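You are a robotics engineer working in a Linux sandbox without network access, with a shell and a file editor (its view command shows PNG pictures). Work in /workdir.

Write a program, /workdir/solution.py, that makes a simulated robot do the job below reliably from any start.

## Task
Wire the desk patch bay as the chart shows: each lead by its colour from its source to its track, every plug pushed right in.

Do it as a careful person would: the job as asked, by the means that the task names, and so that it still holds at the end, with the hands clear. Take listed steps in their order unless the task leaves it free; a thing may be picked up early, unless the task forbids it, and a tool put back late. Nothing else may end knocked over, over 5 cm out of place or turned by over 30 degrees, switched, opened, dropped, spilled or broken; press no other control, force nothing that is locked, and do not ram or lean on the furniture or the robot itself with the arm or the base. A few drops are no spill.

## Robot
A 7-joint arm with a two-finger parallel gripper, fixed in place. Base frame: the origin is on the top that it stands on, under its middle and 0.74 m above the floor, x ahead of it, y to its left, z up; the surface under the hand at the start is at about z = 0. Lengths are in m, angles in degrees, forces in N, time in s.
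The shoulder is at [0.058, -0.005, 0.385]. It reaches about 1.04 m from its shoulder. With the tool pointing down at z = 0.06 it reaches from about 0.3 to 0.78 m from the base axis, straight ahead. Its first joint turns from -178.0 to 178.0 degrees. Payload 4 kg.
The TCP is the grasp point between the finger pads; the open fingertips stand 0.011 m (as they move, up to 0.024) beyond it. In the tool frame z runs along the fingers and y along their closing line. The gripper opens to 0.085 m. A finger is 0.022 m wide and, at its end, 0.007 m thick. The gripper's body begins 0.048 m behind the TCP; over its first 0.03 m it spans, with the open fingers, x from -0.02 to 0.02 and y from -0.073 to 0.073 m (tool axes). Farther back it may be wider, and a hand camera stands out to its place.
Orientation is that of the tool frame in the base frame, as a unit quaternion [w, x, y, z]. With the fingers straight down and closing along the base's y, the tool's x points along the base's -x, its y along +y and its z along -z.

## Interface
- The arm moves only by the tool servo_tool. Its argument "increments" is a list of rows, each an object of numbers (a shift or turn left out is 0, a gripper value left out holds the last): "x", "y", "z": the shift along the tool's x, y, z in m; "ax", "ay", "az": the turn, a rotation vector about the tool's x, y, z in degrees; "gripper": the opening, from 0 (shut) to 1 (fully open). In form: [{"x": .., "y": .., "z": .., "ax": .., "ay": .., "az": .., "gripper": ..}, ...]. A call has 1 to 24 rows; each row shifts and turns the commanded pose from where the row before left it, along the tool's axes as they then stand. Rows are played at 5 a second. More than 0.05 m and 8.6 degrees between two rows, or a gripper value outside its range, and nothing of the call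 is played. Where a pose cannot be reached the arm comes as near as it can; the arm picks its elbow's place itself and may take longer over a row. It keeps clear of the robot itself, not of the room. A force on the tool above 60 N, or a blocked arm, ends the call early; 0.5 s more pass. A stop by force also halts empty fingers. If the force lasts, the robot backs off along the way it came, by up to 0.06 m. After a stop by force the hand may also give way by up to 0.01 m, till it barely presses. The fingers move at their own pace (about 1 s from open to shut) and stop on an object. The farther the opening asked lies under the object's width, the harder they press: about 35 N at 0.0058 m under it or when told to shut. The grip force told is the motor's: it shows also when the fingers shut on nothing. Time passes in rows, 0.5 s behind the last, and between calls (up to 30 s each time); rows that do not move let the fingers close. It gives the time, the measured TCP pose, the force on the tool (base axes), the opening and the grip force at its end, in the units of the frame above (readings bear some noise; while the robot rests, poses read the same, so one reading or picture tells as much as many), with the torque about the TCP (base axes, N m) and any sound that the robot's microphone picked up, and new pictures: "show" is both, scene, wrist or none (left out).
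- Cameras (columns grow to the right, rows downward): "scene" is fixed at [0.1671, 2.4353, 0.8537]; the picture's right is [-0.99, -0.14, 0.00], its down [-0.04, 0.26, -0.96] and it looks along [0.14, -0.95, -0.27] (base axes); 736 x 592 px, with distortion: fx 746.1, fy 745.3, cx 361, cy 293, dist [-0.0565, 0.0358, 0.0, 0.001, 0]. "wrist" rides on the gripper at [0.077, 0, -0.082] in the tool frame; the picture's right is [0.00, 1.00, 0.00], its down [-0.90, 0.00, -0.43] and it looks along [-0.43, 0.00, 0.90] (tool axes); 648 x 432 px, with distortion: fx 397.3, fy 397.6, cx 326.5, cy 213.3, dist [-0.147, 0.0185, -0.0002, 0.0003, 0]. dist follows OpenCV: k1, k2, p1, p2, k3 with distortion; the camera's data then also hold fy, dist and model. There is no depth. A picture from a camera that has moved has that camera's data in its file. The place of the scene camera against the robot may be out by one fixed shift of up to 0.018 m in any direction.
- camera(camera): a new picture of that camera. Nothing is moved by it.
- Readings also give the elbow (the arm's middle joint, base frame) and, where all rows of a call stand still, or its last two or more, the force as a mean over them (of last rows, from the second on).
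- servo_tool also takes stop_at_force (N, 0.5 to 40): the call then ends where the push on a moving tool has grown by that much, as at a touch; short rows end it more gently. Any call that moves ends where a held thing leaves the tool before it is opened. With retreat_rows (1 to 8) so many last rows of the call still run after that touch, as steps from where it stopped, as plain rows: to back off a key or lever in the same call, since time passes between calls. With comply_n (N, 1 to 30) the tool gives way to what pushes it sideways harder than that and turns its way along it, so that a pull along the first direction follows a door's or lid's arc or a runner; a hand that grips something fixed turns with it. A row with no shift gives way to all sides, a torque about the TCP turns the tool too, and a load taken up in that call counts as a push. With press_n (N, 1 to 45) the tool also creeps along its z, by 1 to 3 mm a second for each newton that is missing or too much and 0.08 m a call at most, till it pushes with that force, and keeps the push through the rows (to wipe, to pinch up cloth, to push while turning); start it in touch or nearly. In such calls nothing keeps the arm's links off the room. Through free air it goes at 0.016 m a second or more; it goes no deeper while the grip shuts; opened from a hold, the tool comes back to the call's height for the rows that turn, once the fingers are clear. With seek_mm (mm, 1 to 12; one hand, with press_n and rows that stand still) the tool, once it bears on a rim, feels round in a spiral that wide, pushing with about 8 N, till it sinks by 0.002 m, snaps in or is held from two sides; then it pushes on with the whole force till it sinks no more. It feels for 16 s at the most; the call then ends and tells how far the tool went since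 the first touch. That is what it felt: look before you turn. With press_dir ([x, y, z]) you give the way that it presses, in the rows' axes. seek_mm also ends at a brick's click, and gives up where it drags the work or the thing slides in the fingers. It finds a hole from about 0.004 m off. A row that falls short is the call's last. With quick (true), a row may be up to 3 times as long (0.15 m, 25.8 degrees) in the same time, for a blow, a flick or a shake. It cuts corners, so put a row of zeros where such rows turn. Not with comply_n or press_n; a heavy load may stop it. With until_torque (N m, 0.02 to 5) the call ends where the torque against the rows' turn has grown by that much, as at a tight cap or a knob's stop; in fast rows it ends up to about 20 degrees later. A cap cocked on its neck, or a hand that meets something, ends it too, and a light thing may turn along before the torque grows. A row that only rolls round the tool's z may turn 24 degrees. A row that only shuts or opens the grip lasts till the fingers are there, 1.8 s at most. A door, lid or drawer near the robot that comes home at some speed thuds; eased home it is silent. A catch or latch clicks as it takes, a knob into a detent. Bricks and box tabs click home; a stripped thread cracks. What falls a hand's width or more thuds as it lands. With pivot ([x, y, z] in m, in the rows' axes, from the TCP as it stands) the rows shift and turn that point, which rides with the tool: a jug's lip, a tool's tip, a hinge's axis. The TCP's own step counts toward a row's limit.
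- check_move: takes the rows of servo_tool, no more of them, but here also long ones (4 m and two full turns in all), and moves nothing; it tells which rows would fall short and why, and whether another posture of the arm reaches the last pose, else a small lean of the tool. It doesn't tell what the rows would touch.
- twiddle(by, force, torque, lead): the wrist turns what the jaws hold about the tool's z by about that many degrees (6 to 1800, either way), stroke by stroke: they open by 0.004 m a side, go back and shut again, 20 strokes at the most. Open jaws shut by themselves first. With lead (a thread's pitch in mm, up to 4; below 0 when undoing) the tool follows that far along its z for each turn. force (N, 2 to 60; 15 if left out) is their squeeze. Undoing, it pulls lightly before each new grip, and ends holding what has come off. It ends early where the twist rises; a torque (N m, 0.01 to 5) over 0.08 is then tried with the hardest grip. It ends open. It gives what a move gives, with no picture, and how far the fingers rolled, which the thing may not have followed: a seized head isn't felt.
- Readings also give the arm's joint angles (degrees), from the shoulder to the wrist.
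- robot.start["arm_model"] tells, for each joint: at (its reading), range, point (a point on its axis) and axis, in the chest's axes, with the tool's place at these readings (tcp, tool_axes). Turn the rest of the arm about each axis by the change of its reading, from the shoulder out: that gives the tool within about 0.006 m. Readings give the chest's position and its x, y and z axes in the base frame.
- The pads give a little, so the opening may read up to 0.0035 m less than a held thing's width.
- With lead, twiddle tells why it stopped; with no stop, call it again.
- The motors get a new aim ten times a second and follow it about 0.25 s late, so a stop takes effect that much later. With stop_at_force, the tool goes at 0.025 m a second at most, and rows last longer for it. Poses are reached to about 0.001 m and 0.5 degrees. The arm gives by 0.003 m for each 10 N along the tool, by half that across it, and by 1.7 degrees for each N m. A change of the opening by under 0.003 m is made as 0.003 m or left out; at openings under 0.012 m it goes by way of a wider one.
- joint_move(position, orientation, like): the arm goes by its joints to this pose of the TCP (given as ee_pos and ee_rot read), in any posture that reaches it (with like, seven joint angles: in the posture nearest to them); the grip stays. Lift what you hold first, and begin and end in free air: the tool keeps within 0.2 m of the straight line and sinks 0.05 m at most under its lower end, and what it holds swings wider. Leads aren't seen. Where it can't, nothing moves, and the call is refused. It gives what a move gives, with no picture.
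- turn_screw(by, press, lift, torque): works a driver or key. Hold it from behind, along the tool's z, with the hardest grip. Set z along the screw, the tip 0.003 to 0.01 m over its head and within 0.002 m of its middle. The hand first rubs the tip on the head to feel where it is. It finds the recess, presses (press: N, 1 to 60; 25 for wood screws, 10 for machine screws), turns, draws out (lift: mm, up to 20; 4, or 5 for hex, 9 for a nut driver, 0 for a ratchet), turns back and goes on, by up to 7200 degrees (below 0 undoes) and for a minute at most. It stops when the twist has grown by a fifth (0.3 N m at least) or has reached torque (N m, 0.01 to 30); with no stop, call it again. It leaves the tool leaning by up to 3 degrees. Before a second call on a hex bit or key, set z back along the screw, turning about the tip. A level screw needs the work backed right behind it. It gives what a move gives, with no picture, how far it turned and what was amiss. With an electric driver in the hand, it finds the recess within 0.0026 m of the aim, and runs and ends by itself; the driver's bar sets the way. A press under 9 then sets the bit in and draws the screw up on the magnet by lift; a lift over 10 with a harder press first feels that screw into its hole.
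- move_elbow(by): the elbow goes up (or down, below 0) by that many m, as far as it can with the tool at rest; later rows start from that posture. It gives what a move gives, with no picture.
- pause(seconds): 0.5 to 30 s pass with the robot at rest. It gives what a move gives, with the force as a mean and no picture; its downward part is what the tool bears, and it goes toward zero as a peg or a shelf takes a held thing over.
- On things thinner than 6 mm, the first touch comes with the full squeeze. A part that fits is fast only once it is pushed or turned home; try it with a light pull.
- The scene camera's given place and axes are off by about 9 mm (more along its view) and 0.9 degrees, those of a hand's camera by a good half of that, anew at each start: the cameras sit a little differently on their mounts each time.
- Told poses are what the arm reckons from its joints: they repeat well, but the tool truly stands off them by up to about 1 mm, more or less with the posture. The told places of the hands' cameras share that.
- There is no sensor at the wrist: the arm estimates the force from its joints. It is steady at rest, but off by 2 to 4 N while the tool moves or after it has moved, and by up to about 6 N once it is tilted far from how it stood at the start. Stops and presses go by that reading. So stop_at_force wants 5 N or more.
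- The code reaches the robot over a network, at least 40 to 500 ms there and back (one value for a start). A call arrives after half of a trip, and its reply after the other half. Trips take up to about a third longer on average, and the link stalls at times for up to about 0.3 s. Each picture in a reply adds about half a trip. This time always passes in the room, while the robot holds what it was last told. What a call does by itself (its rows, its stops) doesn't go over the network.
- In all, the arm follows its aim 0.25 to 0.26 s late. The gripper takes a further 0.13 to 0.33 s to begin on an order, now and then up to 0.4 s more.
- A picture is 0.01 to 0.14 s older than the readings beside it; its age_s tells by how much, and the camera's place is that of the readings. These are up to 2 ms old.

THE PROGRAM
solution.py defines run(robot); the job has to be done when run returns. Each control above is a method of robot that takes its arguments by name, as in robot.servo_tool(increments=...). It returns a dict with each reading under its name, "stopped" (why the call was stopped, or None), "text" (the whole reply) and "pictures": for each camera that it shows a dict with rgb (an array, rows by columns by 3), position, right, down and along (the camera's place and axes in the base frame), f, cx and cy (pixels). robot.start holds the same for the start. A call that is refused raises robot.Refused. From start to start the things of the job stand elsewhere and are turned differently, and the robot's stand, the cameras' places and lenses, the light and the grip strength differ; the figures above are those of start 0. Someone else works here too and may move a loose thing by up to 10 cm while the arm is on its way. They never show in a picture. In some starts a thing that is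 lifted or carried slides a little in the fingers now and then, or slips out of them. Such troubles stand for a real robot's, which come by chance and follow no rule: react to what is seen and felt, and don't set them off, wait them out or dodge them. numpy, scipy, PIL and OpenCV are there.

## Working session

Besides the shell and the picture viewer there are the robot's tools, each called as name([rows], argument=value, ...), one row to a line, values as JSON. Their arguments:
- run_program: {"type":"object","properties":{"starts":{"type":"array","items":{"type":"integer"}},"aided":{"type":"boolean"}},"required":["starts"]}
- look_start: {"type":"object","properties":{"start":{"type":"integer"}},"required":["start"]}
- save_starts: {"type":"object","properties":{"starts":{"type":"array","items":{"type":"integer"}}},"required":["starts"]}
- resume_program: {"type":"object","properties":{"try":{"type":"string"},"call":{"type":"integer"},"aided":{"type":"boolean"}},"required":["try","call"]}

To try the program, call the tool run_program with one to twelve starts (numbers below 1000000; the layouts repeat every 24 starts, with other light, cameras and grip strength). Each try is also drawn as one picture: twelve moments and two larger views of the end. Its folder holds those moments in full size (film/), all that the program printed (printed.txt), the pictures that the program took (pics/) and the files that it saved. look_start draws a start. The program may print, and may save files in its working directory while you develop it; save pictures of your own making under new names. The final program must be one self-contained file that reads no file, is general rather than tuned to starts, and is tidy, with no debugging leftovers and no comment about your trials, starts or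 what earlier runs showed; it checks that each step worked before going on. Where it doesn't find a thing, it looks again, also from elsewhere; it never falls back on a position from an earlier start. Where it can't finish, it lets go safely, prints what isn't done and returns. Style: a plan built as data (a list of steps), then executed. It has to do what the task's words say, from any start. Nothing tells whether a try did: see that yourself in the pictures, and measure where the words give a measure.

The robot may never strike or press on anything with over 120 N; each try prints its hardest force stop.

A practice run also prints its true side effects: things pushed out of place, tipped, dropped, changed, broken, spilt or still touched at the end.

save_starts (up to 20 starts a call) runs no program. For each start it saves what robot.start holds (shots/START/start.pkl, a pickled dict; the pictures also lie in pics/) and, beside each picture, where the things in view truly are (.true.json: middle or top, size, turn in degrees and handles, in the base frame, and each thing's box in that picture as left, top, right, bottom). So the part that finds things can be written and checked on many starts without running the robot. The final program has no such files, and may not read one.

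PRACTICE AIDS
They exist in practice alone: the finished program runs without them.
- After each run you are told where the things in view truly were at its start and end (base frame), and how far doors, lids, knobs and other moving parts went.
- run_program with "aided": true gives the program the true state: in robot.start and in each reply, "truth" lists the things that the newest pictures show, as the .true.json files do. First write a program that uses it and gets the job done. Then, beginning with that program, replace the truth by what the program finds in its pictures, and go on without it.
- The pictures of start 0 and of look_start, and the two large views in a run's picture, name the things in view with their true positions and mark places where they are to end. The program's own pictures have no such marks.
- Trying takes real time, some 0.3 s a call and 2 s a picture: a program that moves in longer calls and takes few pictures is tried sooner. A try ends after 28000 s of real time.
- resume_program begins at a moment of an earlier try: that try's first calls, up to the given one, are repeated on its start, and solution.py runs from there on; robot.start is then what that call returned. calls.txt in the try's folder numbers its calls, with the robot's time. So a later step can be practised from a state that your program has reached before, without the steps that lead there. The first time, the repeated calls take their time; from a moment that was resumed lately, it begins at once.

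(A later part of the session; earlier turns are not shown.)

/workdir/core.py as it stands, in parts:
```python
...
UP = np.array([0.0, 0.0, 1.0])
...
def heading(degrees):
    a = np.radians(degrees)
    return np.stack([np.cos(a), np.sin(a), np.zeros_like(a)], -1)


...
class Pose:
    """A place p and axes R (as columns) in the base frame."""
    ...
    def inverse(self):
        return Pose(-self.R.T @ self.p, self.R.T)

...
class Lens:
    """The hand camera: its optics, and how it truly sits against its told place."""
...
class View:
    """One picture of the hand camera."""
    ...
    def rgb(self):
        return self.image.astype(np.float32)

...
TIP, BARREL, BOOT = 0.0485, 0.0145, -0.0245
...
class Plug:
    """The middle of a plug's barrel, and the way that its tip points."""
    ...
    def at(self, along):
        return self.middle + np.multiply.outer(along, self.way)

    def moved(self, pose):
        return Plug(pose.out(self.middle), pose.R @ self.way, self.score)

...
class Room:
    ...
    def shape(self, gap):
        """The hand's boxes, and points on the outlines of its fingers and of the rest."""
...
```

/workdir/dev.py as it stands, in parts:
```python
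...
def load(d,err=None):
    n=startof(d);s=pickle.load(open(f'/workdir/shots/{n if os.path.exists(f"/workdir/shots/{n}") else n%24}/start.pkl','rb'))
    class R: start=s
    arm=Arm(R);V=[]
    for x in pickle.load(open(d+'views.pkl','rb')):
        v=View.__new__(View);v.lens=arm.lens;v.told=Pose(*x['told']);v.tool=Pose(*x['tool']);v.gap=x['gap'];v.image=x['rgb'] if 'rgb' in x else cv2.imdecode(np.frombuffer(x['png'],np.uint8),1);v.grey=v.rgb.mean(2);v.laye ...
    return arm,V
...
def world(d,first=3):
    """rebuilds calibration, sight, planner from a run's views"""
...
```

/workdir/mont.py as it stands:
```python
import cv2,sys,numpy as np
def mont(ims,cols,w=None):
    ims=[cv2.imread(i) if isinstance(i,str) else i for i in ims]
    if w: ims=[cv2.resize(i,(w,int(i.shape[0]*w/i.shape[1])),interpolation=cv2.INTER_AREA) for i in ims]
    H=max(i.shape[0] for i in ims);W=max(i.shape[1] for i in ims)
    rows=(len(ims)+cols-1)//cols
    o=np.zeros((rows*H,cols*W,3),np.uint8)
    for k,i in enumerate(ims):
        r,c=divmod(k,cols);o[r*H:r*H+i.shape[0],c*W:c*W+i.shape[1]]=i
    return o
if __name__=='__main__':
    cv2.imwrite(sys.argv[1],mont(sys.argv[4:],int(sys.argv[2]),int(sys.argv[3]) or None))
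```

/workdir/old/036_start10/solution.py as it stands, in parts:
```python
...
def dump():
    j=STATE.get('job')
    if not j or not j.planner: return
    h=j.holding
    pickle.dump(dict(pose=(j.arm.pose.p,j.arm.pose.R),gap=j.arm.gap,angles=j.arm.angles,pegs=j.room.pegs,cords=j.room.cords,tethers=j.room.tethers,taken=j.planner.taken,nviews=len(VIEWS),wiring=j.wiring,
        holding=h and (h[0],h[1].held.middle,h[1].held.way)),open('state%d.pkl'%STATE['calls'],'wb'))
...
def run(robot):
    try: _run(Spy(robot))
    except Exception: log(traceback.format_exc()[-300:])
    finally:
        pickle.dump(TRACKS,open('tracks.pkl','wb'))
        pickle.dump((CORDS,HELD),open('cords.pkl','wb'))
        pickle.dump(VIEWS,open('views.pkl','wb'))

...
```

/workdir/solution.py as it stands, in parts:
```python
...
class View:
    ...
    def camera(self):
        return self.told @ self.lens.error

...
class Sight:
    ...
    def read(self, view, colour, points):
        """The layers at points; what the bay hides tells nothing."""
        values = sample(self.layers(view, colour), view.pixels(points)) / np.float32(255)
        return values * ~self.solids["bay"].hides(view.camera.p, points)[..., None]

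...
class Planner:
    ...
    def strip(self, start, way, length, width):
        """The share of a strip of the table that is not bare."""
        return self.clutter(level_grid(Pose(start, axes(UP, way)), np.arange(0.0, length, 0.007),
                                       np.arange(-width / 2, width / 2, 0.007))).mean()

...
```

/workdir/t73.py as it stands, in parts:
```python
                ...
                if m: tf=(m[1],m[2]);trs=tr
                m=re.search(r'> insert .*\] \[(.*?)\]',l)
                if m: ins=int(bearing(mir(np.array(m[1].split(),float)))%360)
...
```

View /workdir/v/a.png

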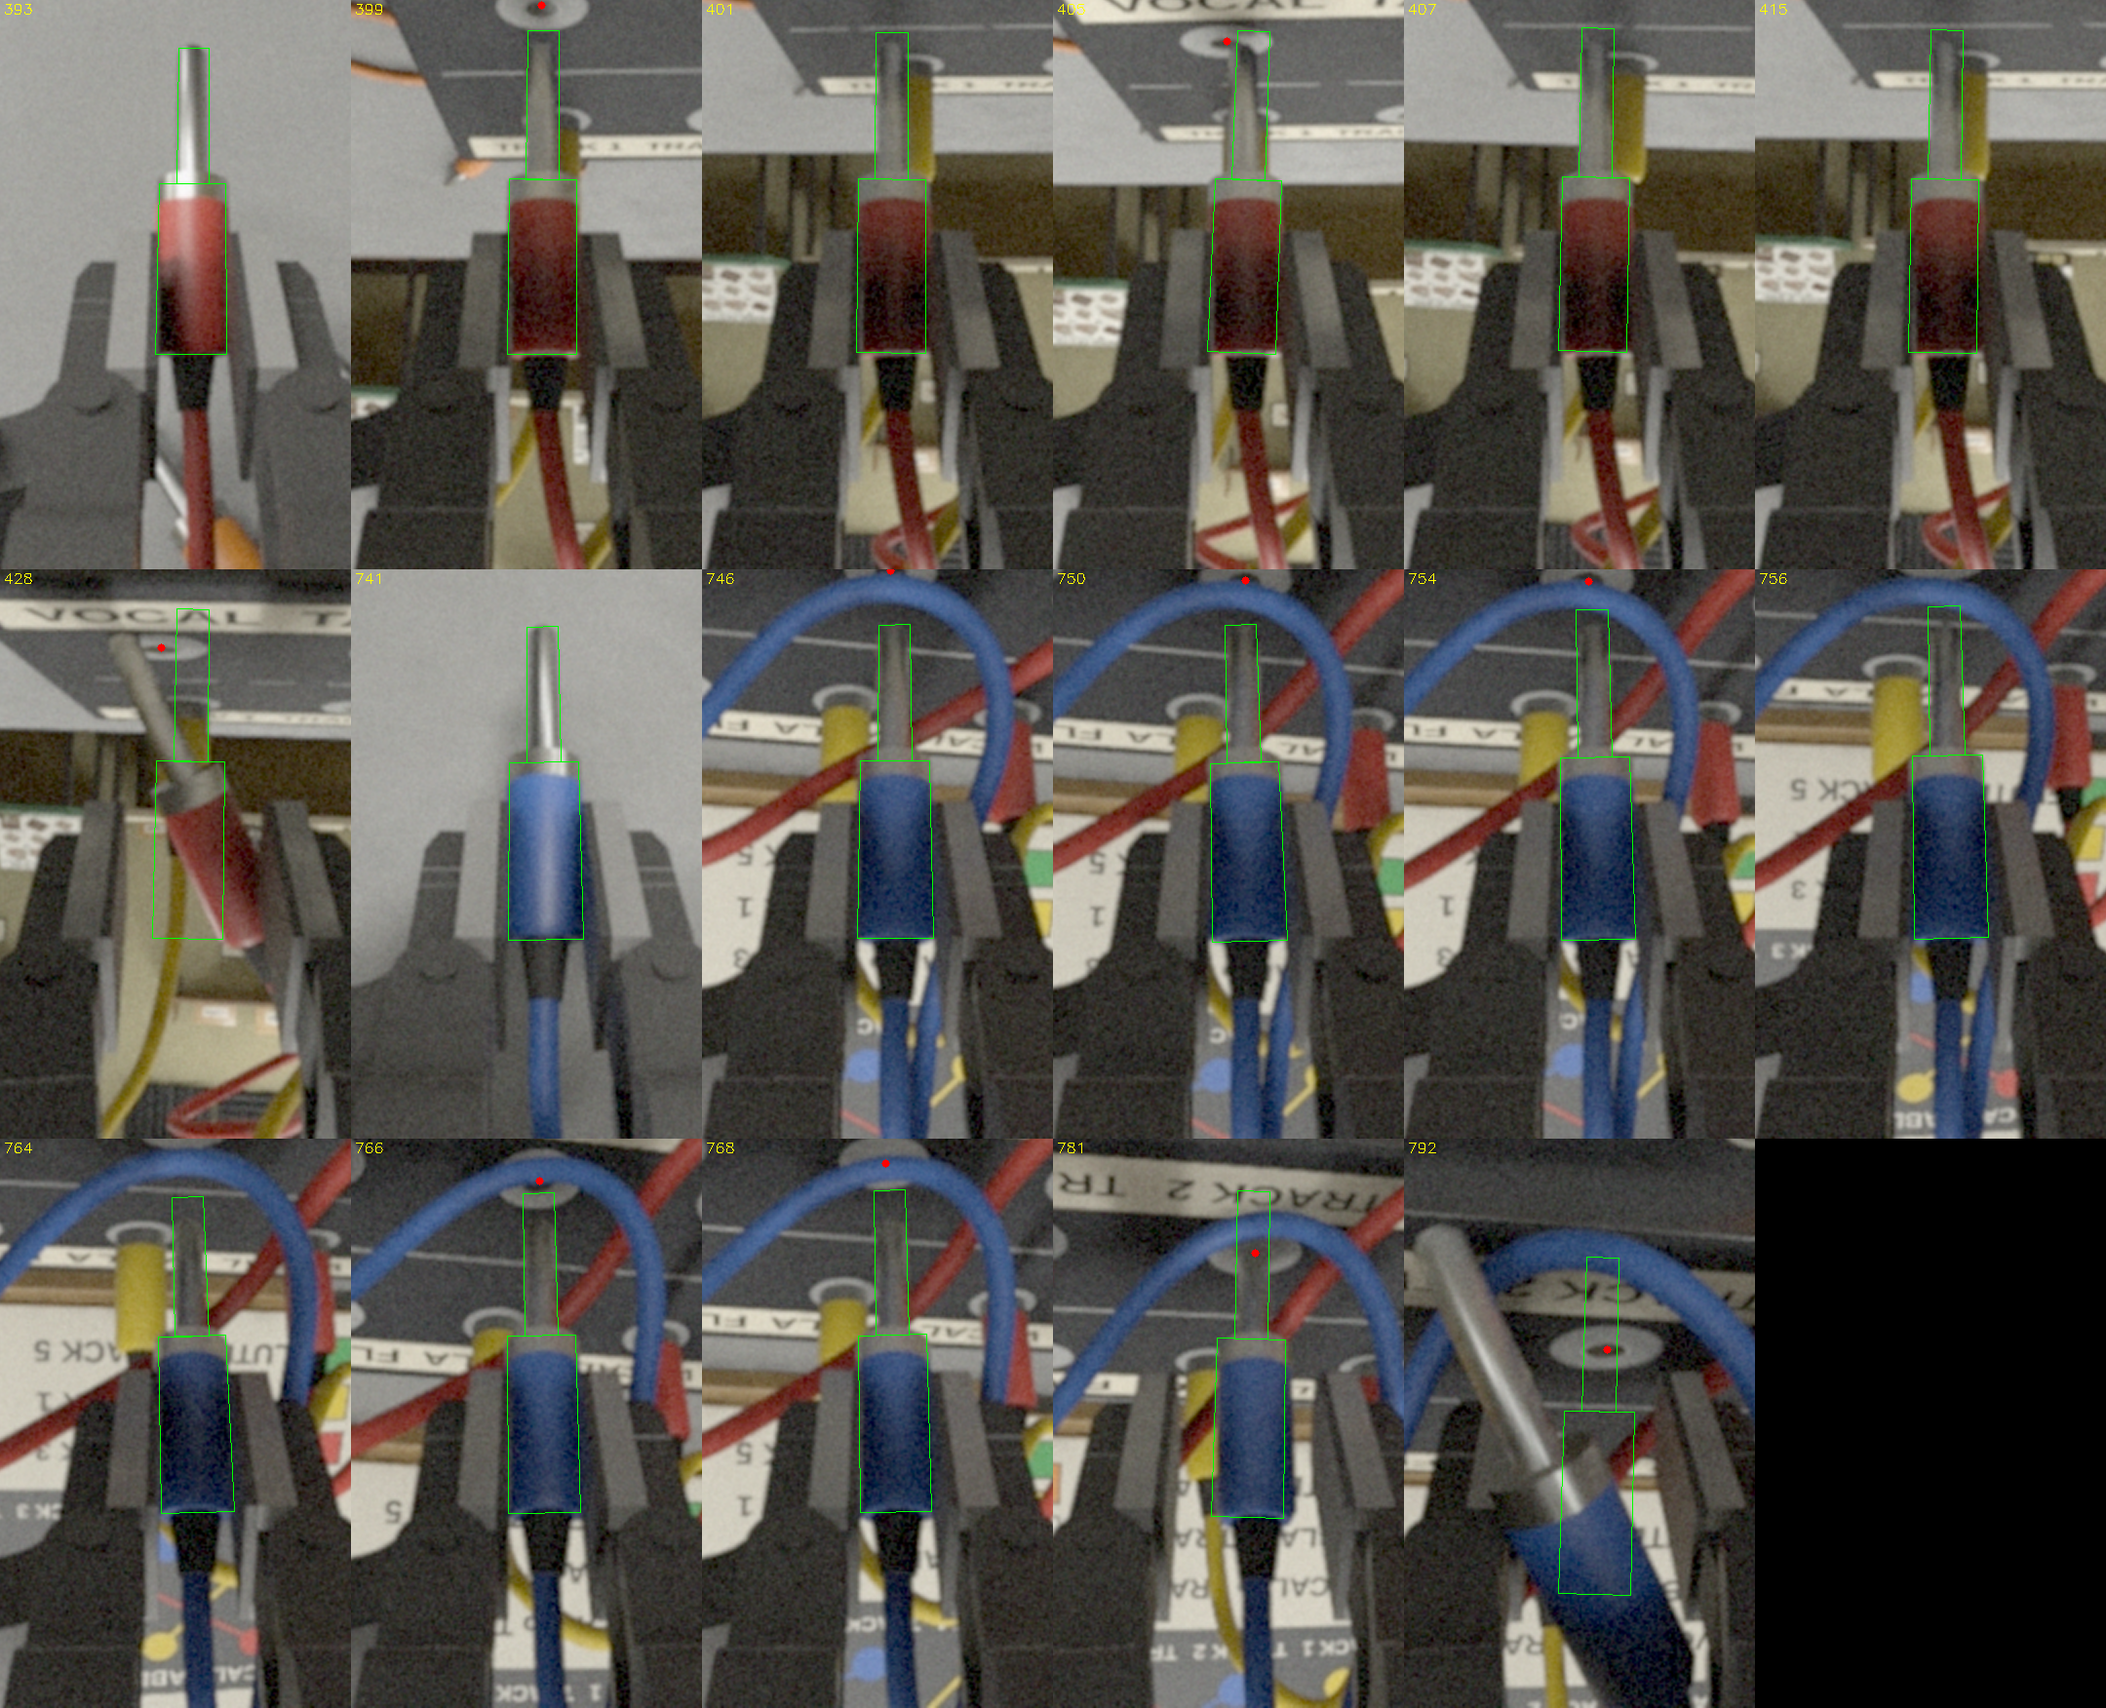

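```bash
cd /workdir && ls -l --time-style=full-iso runs/049_start*/film.png runs/050_start*/film.png runs/050_start*/solution.py | awk '{print substr($7,1,8),$9}'; cat > t81.py <<'EOF'
# collects sequences of in-hand pictures (crop, lens data, truth) from the traced runs
from dev import *
import re,sys
out=[]
for d in sorted(glob.glob('/workdir/runs/0[34]*_start*/')):
    if int(d.split('/')[3][:3])<36 or not os.path.exists(d+'cords.pkl'): continue
    try: arm,V,room,sight,pl=world(d)
    except Exception as e: print('skip',d,repr(e)[:60]);continue
    H=pickle.load(open(d+'cords.pkl','rb'))[1];L=open(d+'log.txt').read().split('\n');k=0;seq=None;ins=False
    for l in L:
        if '> take' in l:
            m=re.search(r' a(\d+)',l);seq=dict(run=d.split('/')[3],angle=int(m[1]),items=[],seek=0,end='');out.append(seq);ins=False
        elif seq is None: continue
        elif '> insert' in l: ins=True
        elif ' in hand ' in l and k<len(H):
            n,c,mid,way,T=H[k];k+=1;v=V[n]
            seq['items'].append(dict(n=n,hover=ins,colour=c,mid=mid,way=way,truth=T,tool=(v.tool.p,v.tool.R),cam=(v.camera.p,v.camera.R),lens=(v.lens.focal,v.lens.centre,v.lens.dist),crop=v.image[110:,220:440].copy(),after=seq['seek']))
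        elif ins and 'pressed (10,)' in l: seq['seek']+=1
        elif ins and ' proud ' in l: seq['end']=l.split('proud')[1].strip();seq=None
    del V;print(d,len(out),flush=True)
pickle.dump([s for s in out if s['items']],open('seqs.pkl','wb'))
EOF
timeout 560 python3 t81.py | tail -8
```

```text
00:00:00 runs/049_start48/film.png
00:00:00 runs/049_start49/film.png
00:00:00 runs/049_start50/film.png
00:00:00 runs/049_start51/film.png
00:00:00 runs/049_start52/film.png
00:00:00 runs/049_start53/film.png
00:00:00 runs/050_start54/film.png
17:11:49 runs/050_start54/solution.py
00:00:00 runs/050_start55/film.png
17:11:50 runs/050_start55/solution.py
00:00:00 runs/050_start56/film.png
17:11:58 runs/050_start56/solution.py
00:00:00 runs/050_start57/film.png
17:11:50 runs/050_start57/solution.py
00:00:00 runs/050_start58/film.png
17:11:47 runs/050_start58/solution.py
00:00:00 runs/050_start60/film.png
17:12:00 runs/050_start60/solution.py
/workdir/runs/048_start45/ 823
/workdir/runs/048_start9/ 831
/workdir/runs/049_start48/ 855
/workdir/runs/049_start49/ 876
/workdir/runs/049_start50/ 892
/workdir/runs/049_start51/ 911
/workdir/runs/049_start52/ 934
/workdir/runs/049_start53/ 956
```

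```bash
cd /workdir && cat > t82.py <<'EOF'
from dev import *
import core
S=pickle.load(open('seqs.pkl','rb'))
def pdir(t):
    s=np.sin(np.radians(t['tilt']));return heading(np.float64(t['yaw']-90))*s-UP*np.cos(np.radians(t['tilt']))
def mkview(it):
    v=View.__new__(View);L=Lens.__new__(Lens);L.focal,c,L.dist=it['lens'];L.centre=c-[220,110];L.size=np.array(it['crop'].shape[1::-1]);L.error=Pose(np.zeros(3),np.eye(3))
    v.lens=L;v.told=Pose(*it['cam']);v.tool=Pose(*it['tool']);v.gap=.013;v.image=it['crop'];v.grey=v.rgb.mean(2);v.layers={};return v
def truth(it):
    tool=Pose(*it['tool']);c=tool.out(it['mid']+it['way']*.012)
    T=[t for t in it['truth'] if np.linalg.norm(c-t['centre'])<.012]
    if not T: return None
    w=pdir(T[0]);return Plug(np.array(T[0]['centre'])-w*.012,w).moved(tool.inverse())
ang=lambda w:np.degrees(np.arctan2(w[0],w[2]))
def tiperr(p,t):
    n=np.cross(t.way,[0,1.,0]);return 1000*(p.at(TIP)-t.at(TIP))@n
if __name__=='__main__':
    n=0;E=[];F=[]
    for i,s in enumerate(S):
        hov=[it for it in s['items'] if it['hover']]
        if not hov: continue
        row=[];flag=False
        for it in s['items']:
            t=truth(it);p=Plug(it['mid'],it['way'])
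            row.append('%s%.0f/%s'%('h'*it['hover']+'*'*it['after'],ang(p.way),'?' if t is None else '%.0f(%.0f)'%(ang(t.way),tiperr(p,t))))
            if t is not None and not it['after']:
                (E if it['hover'] else F).append((ang(p.way)-ang(t.way),tiperr(p,t)));flag|=it['hover'] and abs(tiperr(p,t))>3.5
        A=[ang(it['way']) for it in s['items'] if not it['after']]
        if flag or np.ptp(A)>6: print(i,s['run'],s['items'][0]['colour'],'a%d'%s['angle'],*row,'seek',s['seek'],s['end'])
        n+=1
    for X in (F,E): X=np.abs(X);print(len(X),np.percentile(X,[50,90,99],axis=0).T)
    print(n)
EOF
timeout 300 python3 t82.py
```

```text
0 037_start12 yellow a40 44/43(-0) 44/57(9) h45/45(-0) h45/49(4) seek 0 11.4 [0.062]
2 037_start12 red a40 40/41(-0) 41/54(9) h45/44(1) h51/47(-2) h47/58(8) seek 0 10.0 [0.062]
3 037_start12 red a40 45/44(-1) h52/48(-1) h52/53(0) seek 1 4.2 [0.055]
12 037_start12 white a50 45/42(0) h55/45(-9) h47/63(10) h45/50(4) seek 0 4.4 [0.056]
17 037_start13 red a40 42/41(-0) 43/56(9) h49/44(-3) h44/56(10) h48/47(2) seek 1 10.2 [0.062]
22 037_start13 blue a55 62/50(-8) h66/63(-4) h65/68(1) seek 1 -0.4 [0.052]
41 037_start15 white a35 40/38(-0) 43/54(8) h50/41(-7) h37/59(15) h46/41(-3) seek 1 26.2 [0.052]
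49 037_start18 orange a30 16/? h23/? h10/? h19/? seek 1 4.0 []
50 037_start18 green a40 41/40(-0) 43/66(14) h47/43(-1) h45/51(5) seek 0 0.4 [0.052]
53 037_start18 blue a35 36/-144(0) h42/36(-3) h40/42(4) seek 0 26.2 [0.072]
54 037_start18 red a40 41/42(1) 45/46(2) h46/42(-0) h46/50(4) seek 0 0.8 [0.052]
56 037_start18 yellow a40 43/43(0) 45/57(8) h48/47(0) h49/49(0) seek 0 0.6 [0.052]
60 037_start6 red a40 43/40(-1) 43/52(7) h47/45(-1) h43/53(7) h42/45(3) seek 0 11.4 [0.062]
64 037_start6 green a40 42/41(-0) 42/56(9) h46/43(-1) h43/49(4) seek 0 6.4 [0.058]
71 037_start6 white a40 35/33(0) h41/36(-3) h36/46(7) h35/39(2) seek 0 0.0 [0.052]
81 037_start9 blue a40 42/41(1) 42/55(8) h40/43(4) seek 0 -0.4 [0.052]
89 043_start0 red a40 40/41(-0) 41/54(8) h46/41(-3) h46/51(4) h45/51(5) seek 1 -0.2 [0.052]
90 043_start0 red a45 42/40(-0) h44/43(2) h44/46(3) h48/46(2) h47/52(6) seek 0 20.8 [0.072]
95 043_start0 orange a40 41/? 43/? h49/? h49/? h48/? seek 0 -0.2 []
101 043_start13 red a40 42/40(-1) 43/55(8) h43/43(1) h44/45(2) h44/47(4) seek 0 3.2 [0.055]
110 043_start13 white a45 48/46(-1) 49/61(8) h50/50(1) h50/54(4) seek 0 5.2 [0.057]
116 043_start18 green a35 35/35(-0) 37/62(14) h40/37(-2) h38/44(4) h38/40(2) seek 0 -0.2 [0.052]
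119 043_start18 blue a30 31/30(-1) h35/32(-0) h37/36(2) h37/39(3) seek 0 19.2 [0.071]
120 043_start18 red a40 42/42(-1) 32/? h32/? h33/? h49/45(-1) h48/52(3) seek 0 0.2 [0.052]
122 043_start18 yellow a35 36/35(-0) 39/52(8) h43/38(-3) h39/48(6) h37/40(1) h40/38(-2) h40/43(2) seek 0 6.8 [0.058]
130 043_start2 blue a40 39/38(0) 40/53(9) h41/41(1) h42/44(3) h39/46(8) h39/40(3) seek 0 -0.4 [0.052]
136 043_start2 yellow a40 35/33(0) h38/36(-0) h48/39(-7) h42/56(10) h40/46(6) h52/42(-8) h53/63(5) seek 1 6.6 []
139 043_start6 yellow a50 47/45(1) h48/48(2) h48/50(4) seek 0 11.0 [0.063]
143 043_start6 blue a50 43/42(1) h45/43(2) h44/47(4) seek 0 4.4 [0.056]
155 043_start9 green a45 34/37(2) h41/35(-4) h37/47(8) h36/41(4) h36/39(4) seek 0 0.2 [0.052]
156 043_start9 blue a40 42/40(-1) 43/55(8) h43/44(2) h43/47(5) seek 0 0.0 [0.052]
158 043_start9 red a40 42/40(-0) 44/68(16) h45/43(2) h45/49(6) h45/48(5) seek 0 6.0 [0.058]
166 045_start31 blue a40 43/40(-1) 21/63(22) h20/65(27) h21/20(0) h21/22(1) seek 0 0.0 [0.052]
168 045_start31 green a40 41/40(0) 42/55(9) h45/41(-2) h49/51(1) h44/57(10) h46/47(2) h48/51(2) seek 1 10.8 [0.062]
179 045_start41 red a40 43/41(-1) 44/56(9) h45/44(1) h49/48(-0) h46/54(6) seek 1 0.6 [0.052]
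181 045_start41 blue a40 41/40(1) 43/48(5) h44/41(-1) h43/47(4) seek 0 0.2 [0.052]
182 045_start41 blue a50 41/40(-1) h39/41(4) h48/41(-5) h47/54(4) h48/52(3) seek 1 23.8 [0.076]
183 045_start41 blue a30 34/-146(1) h40/34(-5) h35/36(1) h35/35(-0) h35/35(-0) h35/34(-0) seek 0 4.8 [0.056]
189 045_start43 red a45 50/48(-0) 50/63(8) h44/52(6) h49/48(1) h49/50(2) h48/50(3) seek 0 10.6 [0.062]
190 045_start43 red a40 36/34(0) h39/36(1) h39/40(4) h38/41(5) seek 0 20.0 [0.072]
192 045_start43 blue a40 42/-140(-0) 45/-27(-33) h48/40(-3) h47/43(-2) h47/43(-1) seek 0 -0.2 [0.052]
194 045_start43 green a40 42/41(1) 44/56(8) h45/43(0) h45/47(3) h45/47(4) seek 0 0.4 [0.052]
201 045_start43 white a50 48/50(3) 55/65(6) h55/52(-1) h57/57(-1) h55/61(4) seek 0 0.4 [0.052]
203 045_start43 blue a50 44/42(-0) h44/45(1) h46/46(2) h47/49(4) seek 0 0.0 [0.052]
207 045_start45 white a40 42/40(-0) 48/56(8) h47/42(-3) h46/51(4) seek 0 0.0 [0.052]
212 045_start45 blue a35 34/33(-0) 43/54(7) h46/42(-3) h45/50(3) h42/48(4) seek 0 0.6 [0.052]
213 045_start45 blue a40 34/32(-0) h39/34(-1) h38/42(5) h38/42(5) seek 0 21.4 [0.072]
220 045_start46 yellow a45 44/43(-0) 54/64(6) h56/53(-3) h56/59(1) seek 1 5.2 [0.057]
222 045_start46 red a40 42/41(0) 43/55(8) h47/43(-3) h43/53(6) h47/45(-2) h44/54(6) h48/45(-2) h46/55(5) seek 0 10.6 [0.062]
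225 045_start46 blue a50 47/46(-0) h48/49(3) h48/49(3) h48/51(4) seek 0 0.0 [0.052]
227 045_start46 green a40 37/36(0) h44/39(-3) h42/47(4) h42/44(2) seek 0 0.4 [0.052]
239 045_start47 blue a50 43/37(-4) h40/43(5) h46/41(-1) h47/47(2) h47/47(2) seek 0 0.2 [0.052]
242 045_start47 orange a40 43/? 45/? h59/? h54/? h47/? h47/? h47/? seek 0 10.8 []
248 048_start41 red a45 47/45(-1) 48/60(9) h52/49(-3) h49/58(7) h51/51(-1) h51/57(3) seek 1 0.4 [0.052]
251 048_start41 blue a60 54/52(-1) h55/54(1) h56/56(-1) h54/60(5) h55/55(0) seek 0 4.8 [0.056]
255 048_start43 red a40 41/41(1) 43/55(9) h45/45(2) h46/45(2) h51/47(-1) h49/57(6) seek 1 0.4 [0.053]
257 048_start43 blue a40 41/41(1) 50/70(13) h52/49(-0) h53/55(2) h53/56(3) seek 0 -0.6 [0.052]
260 048_start45 white a60 57/53(-2) h59/59(-0) h58/63(4) seek 1 -0.2 [0.052]
263 048_start45 green a40 43/41(-1) 42/55(8) h51/45(-5) h49/57(5) h49/54(4) h49/53(3) seek 0 4.4 [0.056]
271 049_start48 yellow a50 51/? 56/? h56/? h58/? seek 0 10.2 []
272 049_start48 yellow a40 36/? h35/? h39/? h35/? h41/? h36/? h40/? h36/? h43/? h36/? seek 0 
273 049_start48 yellow a30 44/? h46/? h48/? h50/? seek 1 18.8 []
279 049_start48 green a45 46/? 52/? h53/? h53/? h52/? seek 0 0.2 []
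283 049_start48 white a30 38/? 22/? h22/? h22/? h22/? seek 0 0.0 []
288 049_start49 orange a40 39/? h37/? h23/? h23/? seek 1 ? []
289 049_start49 orange a45 40/? h46/? h46/? h47/? seek 0 0.4 []
292 049_start49 blue a40 43/? 43/? h42/? h48/? h46/? h44/? seek 0 0.0 []
302 049_start50 green a40 42/? 41/? h58/? h57/? h56/? seek 0 4.0 []
308 049_start50 yellow a40 35/? 36/? h39/? h42/? h42/? seek 0 10.4 []
312 049_start51 orange a40 41/? 43/? h48/? h45/? h43/? seek 0 0.2 []
339 049_start53 red a35 36/? h51/? h44/? h42/? h42/? seek 0 11.0 []
342 049_start53 green a40 42/? 42/? h46/? h47/? h48/? seek 0 -0.2 []
345 049_start53 orange a55 59/? h58/? h54/? h63/? h64/? h64/? seek 0 -0.2 []
310 [[  2.5172  80.2376 195.4664]
 [  1.1292  13.6883  33.6863]]
452 [[ 1.6401  5.118  12.1552]
 [ 1.5183  4.209   9.5182]]
317
```

```bash
cd /workdir && ls && wc -l src/* && md5sum solution.py final_v11.py && cat build.sh
```

```text
__pycache__
build.sh
core.py
core_old.py
dev.py
e1.py
e10.py
e11.py
e12.py
e2.py
e20.py
e3.py
e30.py
e4.py
e5.py
e6.py
e7.py
e8.py
e9.py
ed.py
ev.sh
exp0.py
exp1.py
exp2.py
exp3.py
exp4.py
exp5.py
exp6.py
exp7.py
exp8.py
exp_base.py
fin.py
final_v11.py
held57.pkl
kin0.py
lay.py
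lay24.pkl
layouts.pkl
lays.pkl
lg.sh
lib0.py
mk24.py
mkres.py
mont.py
o1.txt
o2.txt
old
p1.py
p10.py
p11.py
p12.py
p13.py
p14.py
p15.py
p16.py
p17.py
p18.py
p19.py
p2.py
p20.py
p21.py
p22.py
p23.py
p24.py
p25.py
p26.py
p27.py
p28.py
p29.py
p3.py
p30.py
p31.py
p32.py
p4.py
p5.py
p6.py
p7.py
p8.py
p9.py
pics
pin.py
proud.pkl
pv.py
res_data.py
rod
rr.py
rs.py
rs2.py
rs3.py
rs4.py
runs
seqs.pkl
shots
solution.py
src
src_v1
src_v10
src_v11
src_v2
src_v3
src_v4
src_v5
src_v6
src_v7
src_v8
src_v9
start0
sv.py
t1.py
t10.py
t11.py
t12.py
t13.py
t14.py
t15.py
t16.py
t17.py
t18.py
t19.py
t2.py
t20.py
t21.py
t22.py
t23.py
t24.py
t25.py
t26.py
t27.py
t28.py
t29.py
t3.py
t30.py
t31.py
t32.py
t33.py
t34.py
t35.py
t36.py
t37.py
t38.py
t39.py
t4.py
t40.py
t41.py
t42.py
t43.py
t44.py
t45.py
t46.py
t47.py
t48.py
t49.py
t5.py
t50.py
t51.py
t52.py
t53.py
t54.py
t55.py
t56.py
t57.py
t58.py
t59.py
t6.py
t60.py
t60.txt
t61.py
t62.py
t63.py
t64.py
t65.py
t66.py
t67.py
t68.py
t69.py
t7.py
t70.py
t71.py
t72.py
t73.py
t74.py
t75.py
t76.py
t77.py
t78.py
t79.py
t8.py
t80.py
t81.py
t82.py
t9.py
trace.py
tw.py
v
   219 src/a_geom.py
   310 src/b_arm.py
   136 src/c_bay.py
    58 src/d_chart.py
   322 src/e_sight.py
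   245 src/g_room.py
   445 src/h_plan.py
   591 src/i_job.py
  2326 total
8e66bfd2d97339a5bc1c6908d150a520  solution.py
8e66bfd2d97339a5bc1c6908d150a520  final_v11.py
#!/bin/bash
# usage: build.sh [extra files]  -> solution.py
cat src/[a-y]_*.py > core.py
cat core.py "$@" > solution.py
python3 -m py_compile solution.py
```

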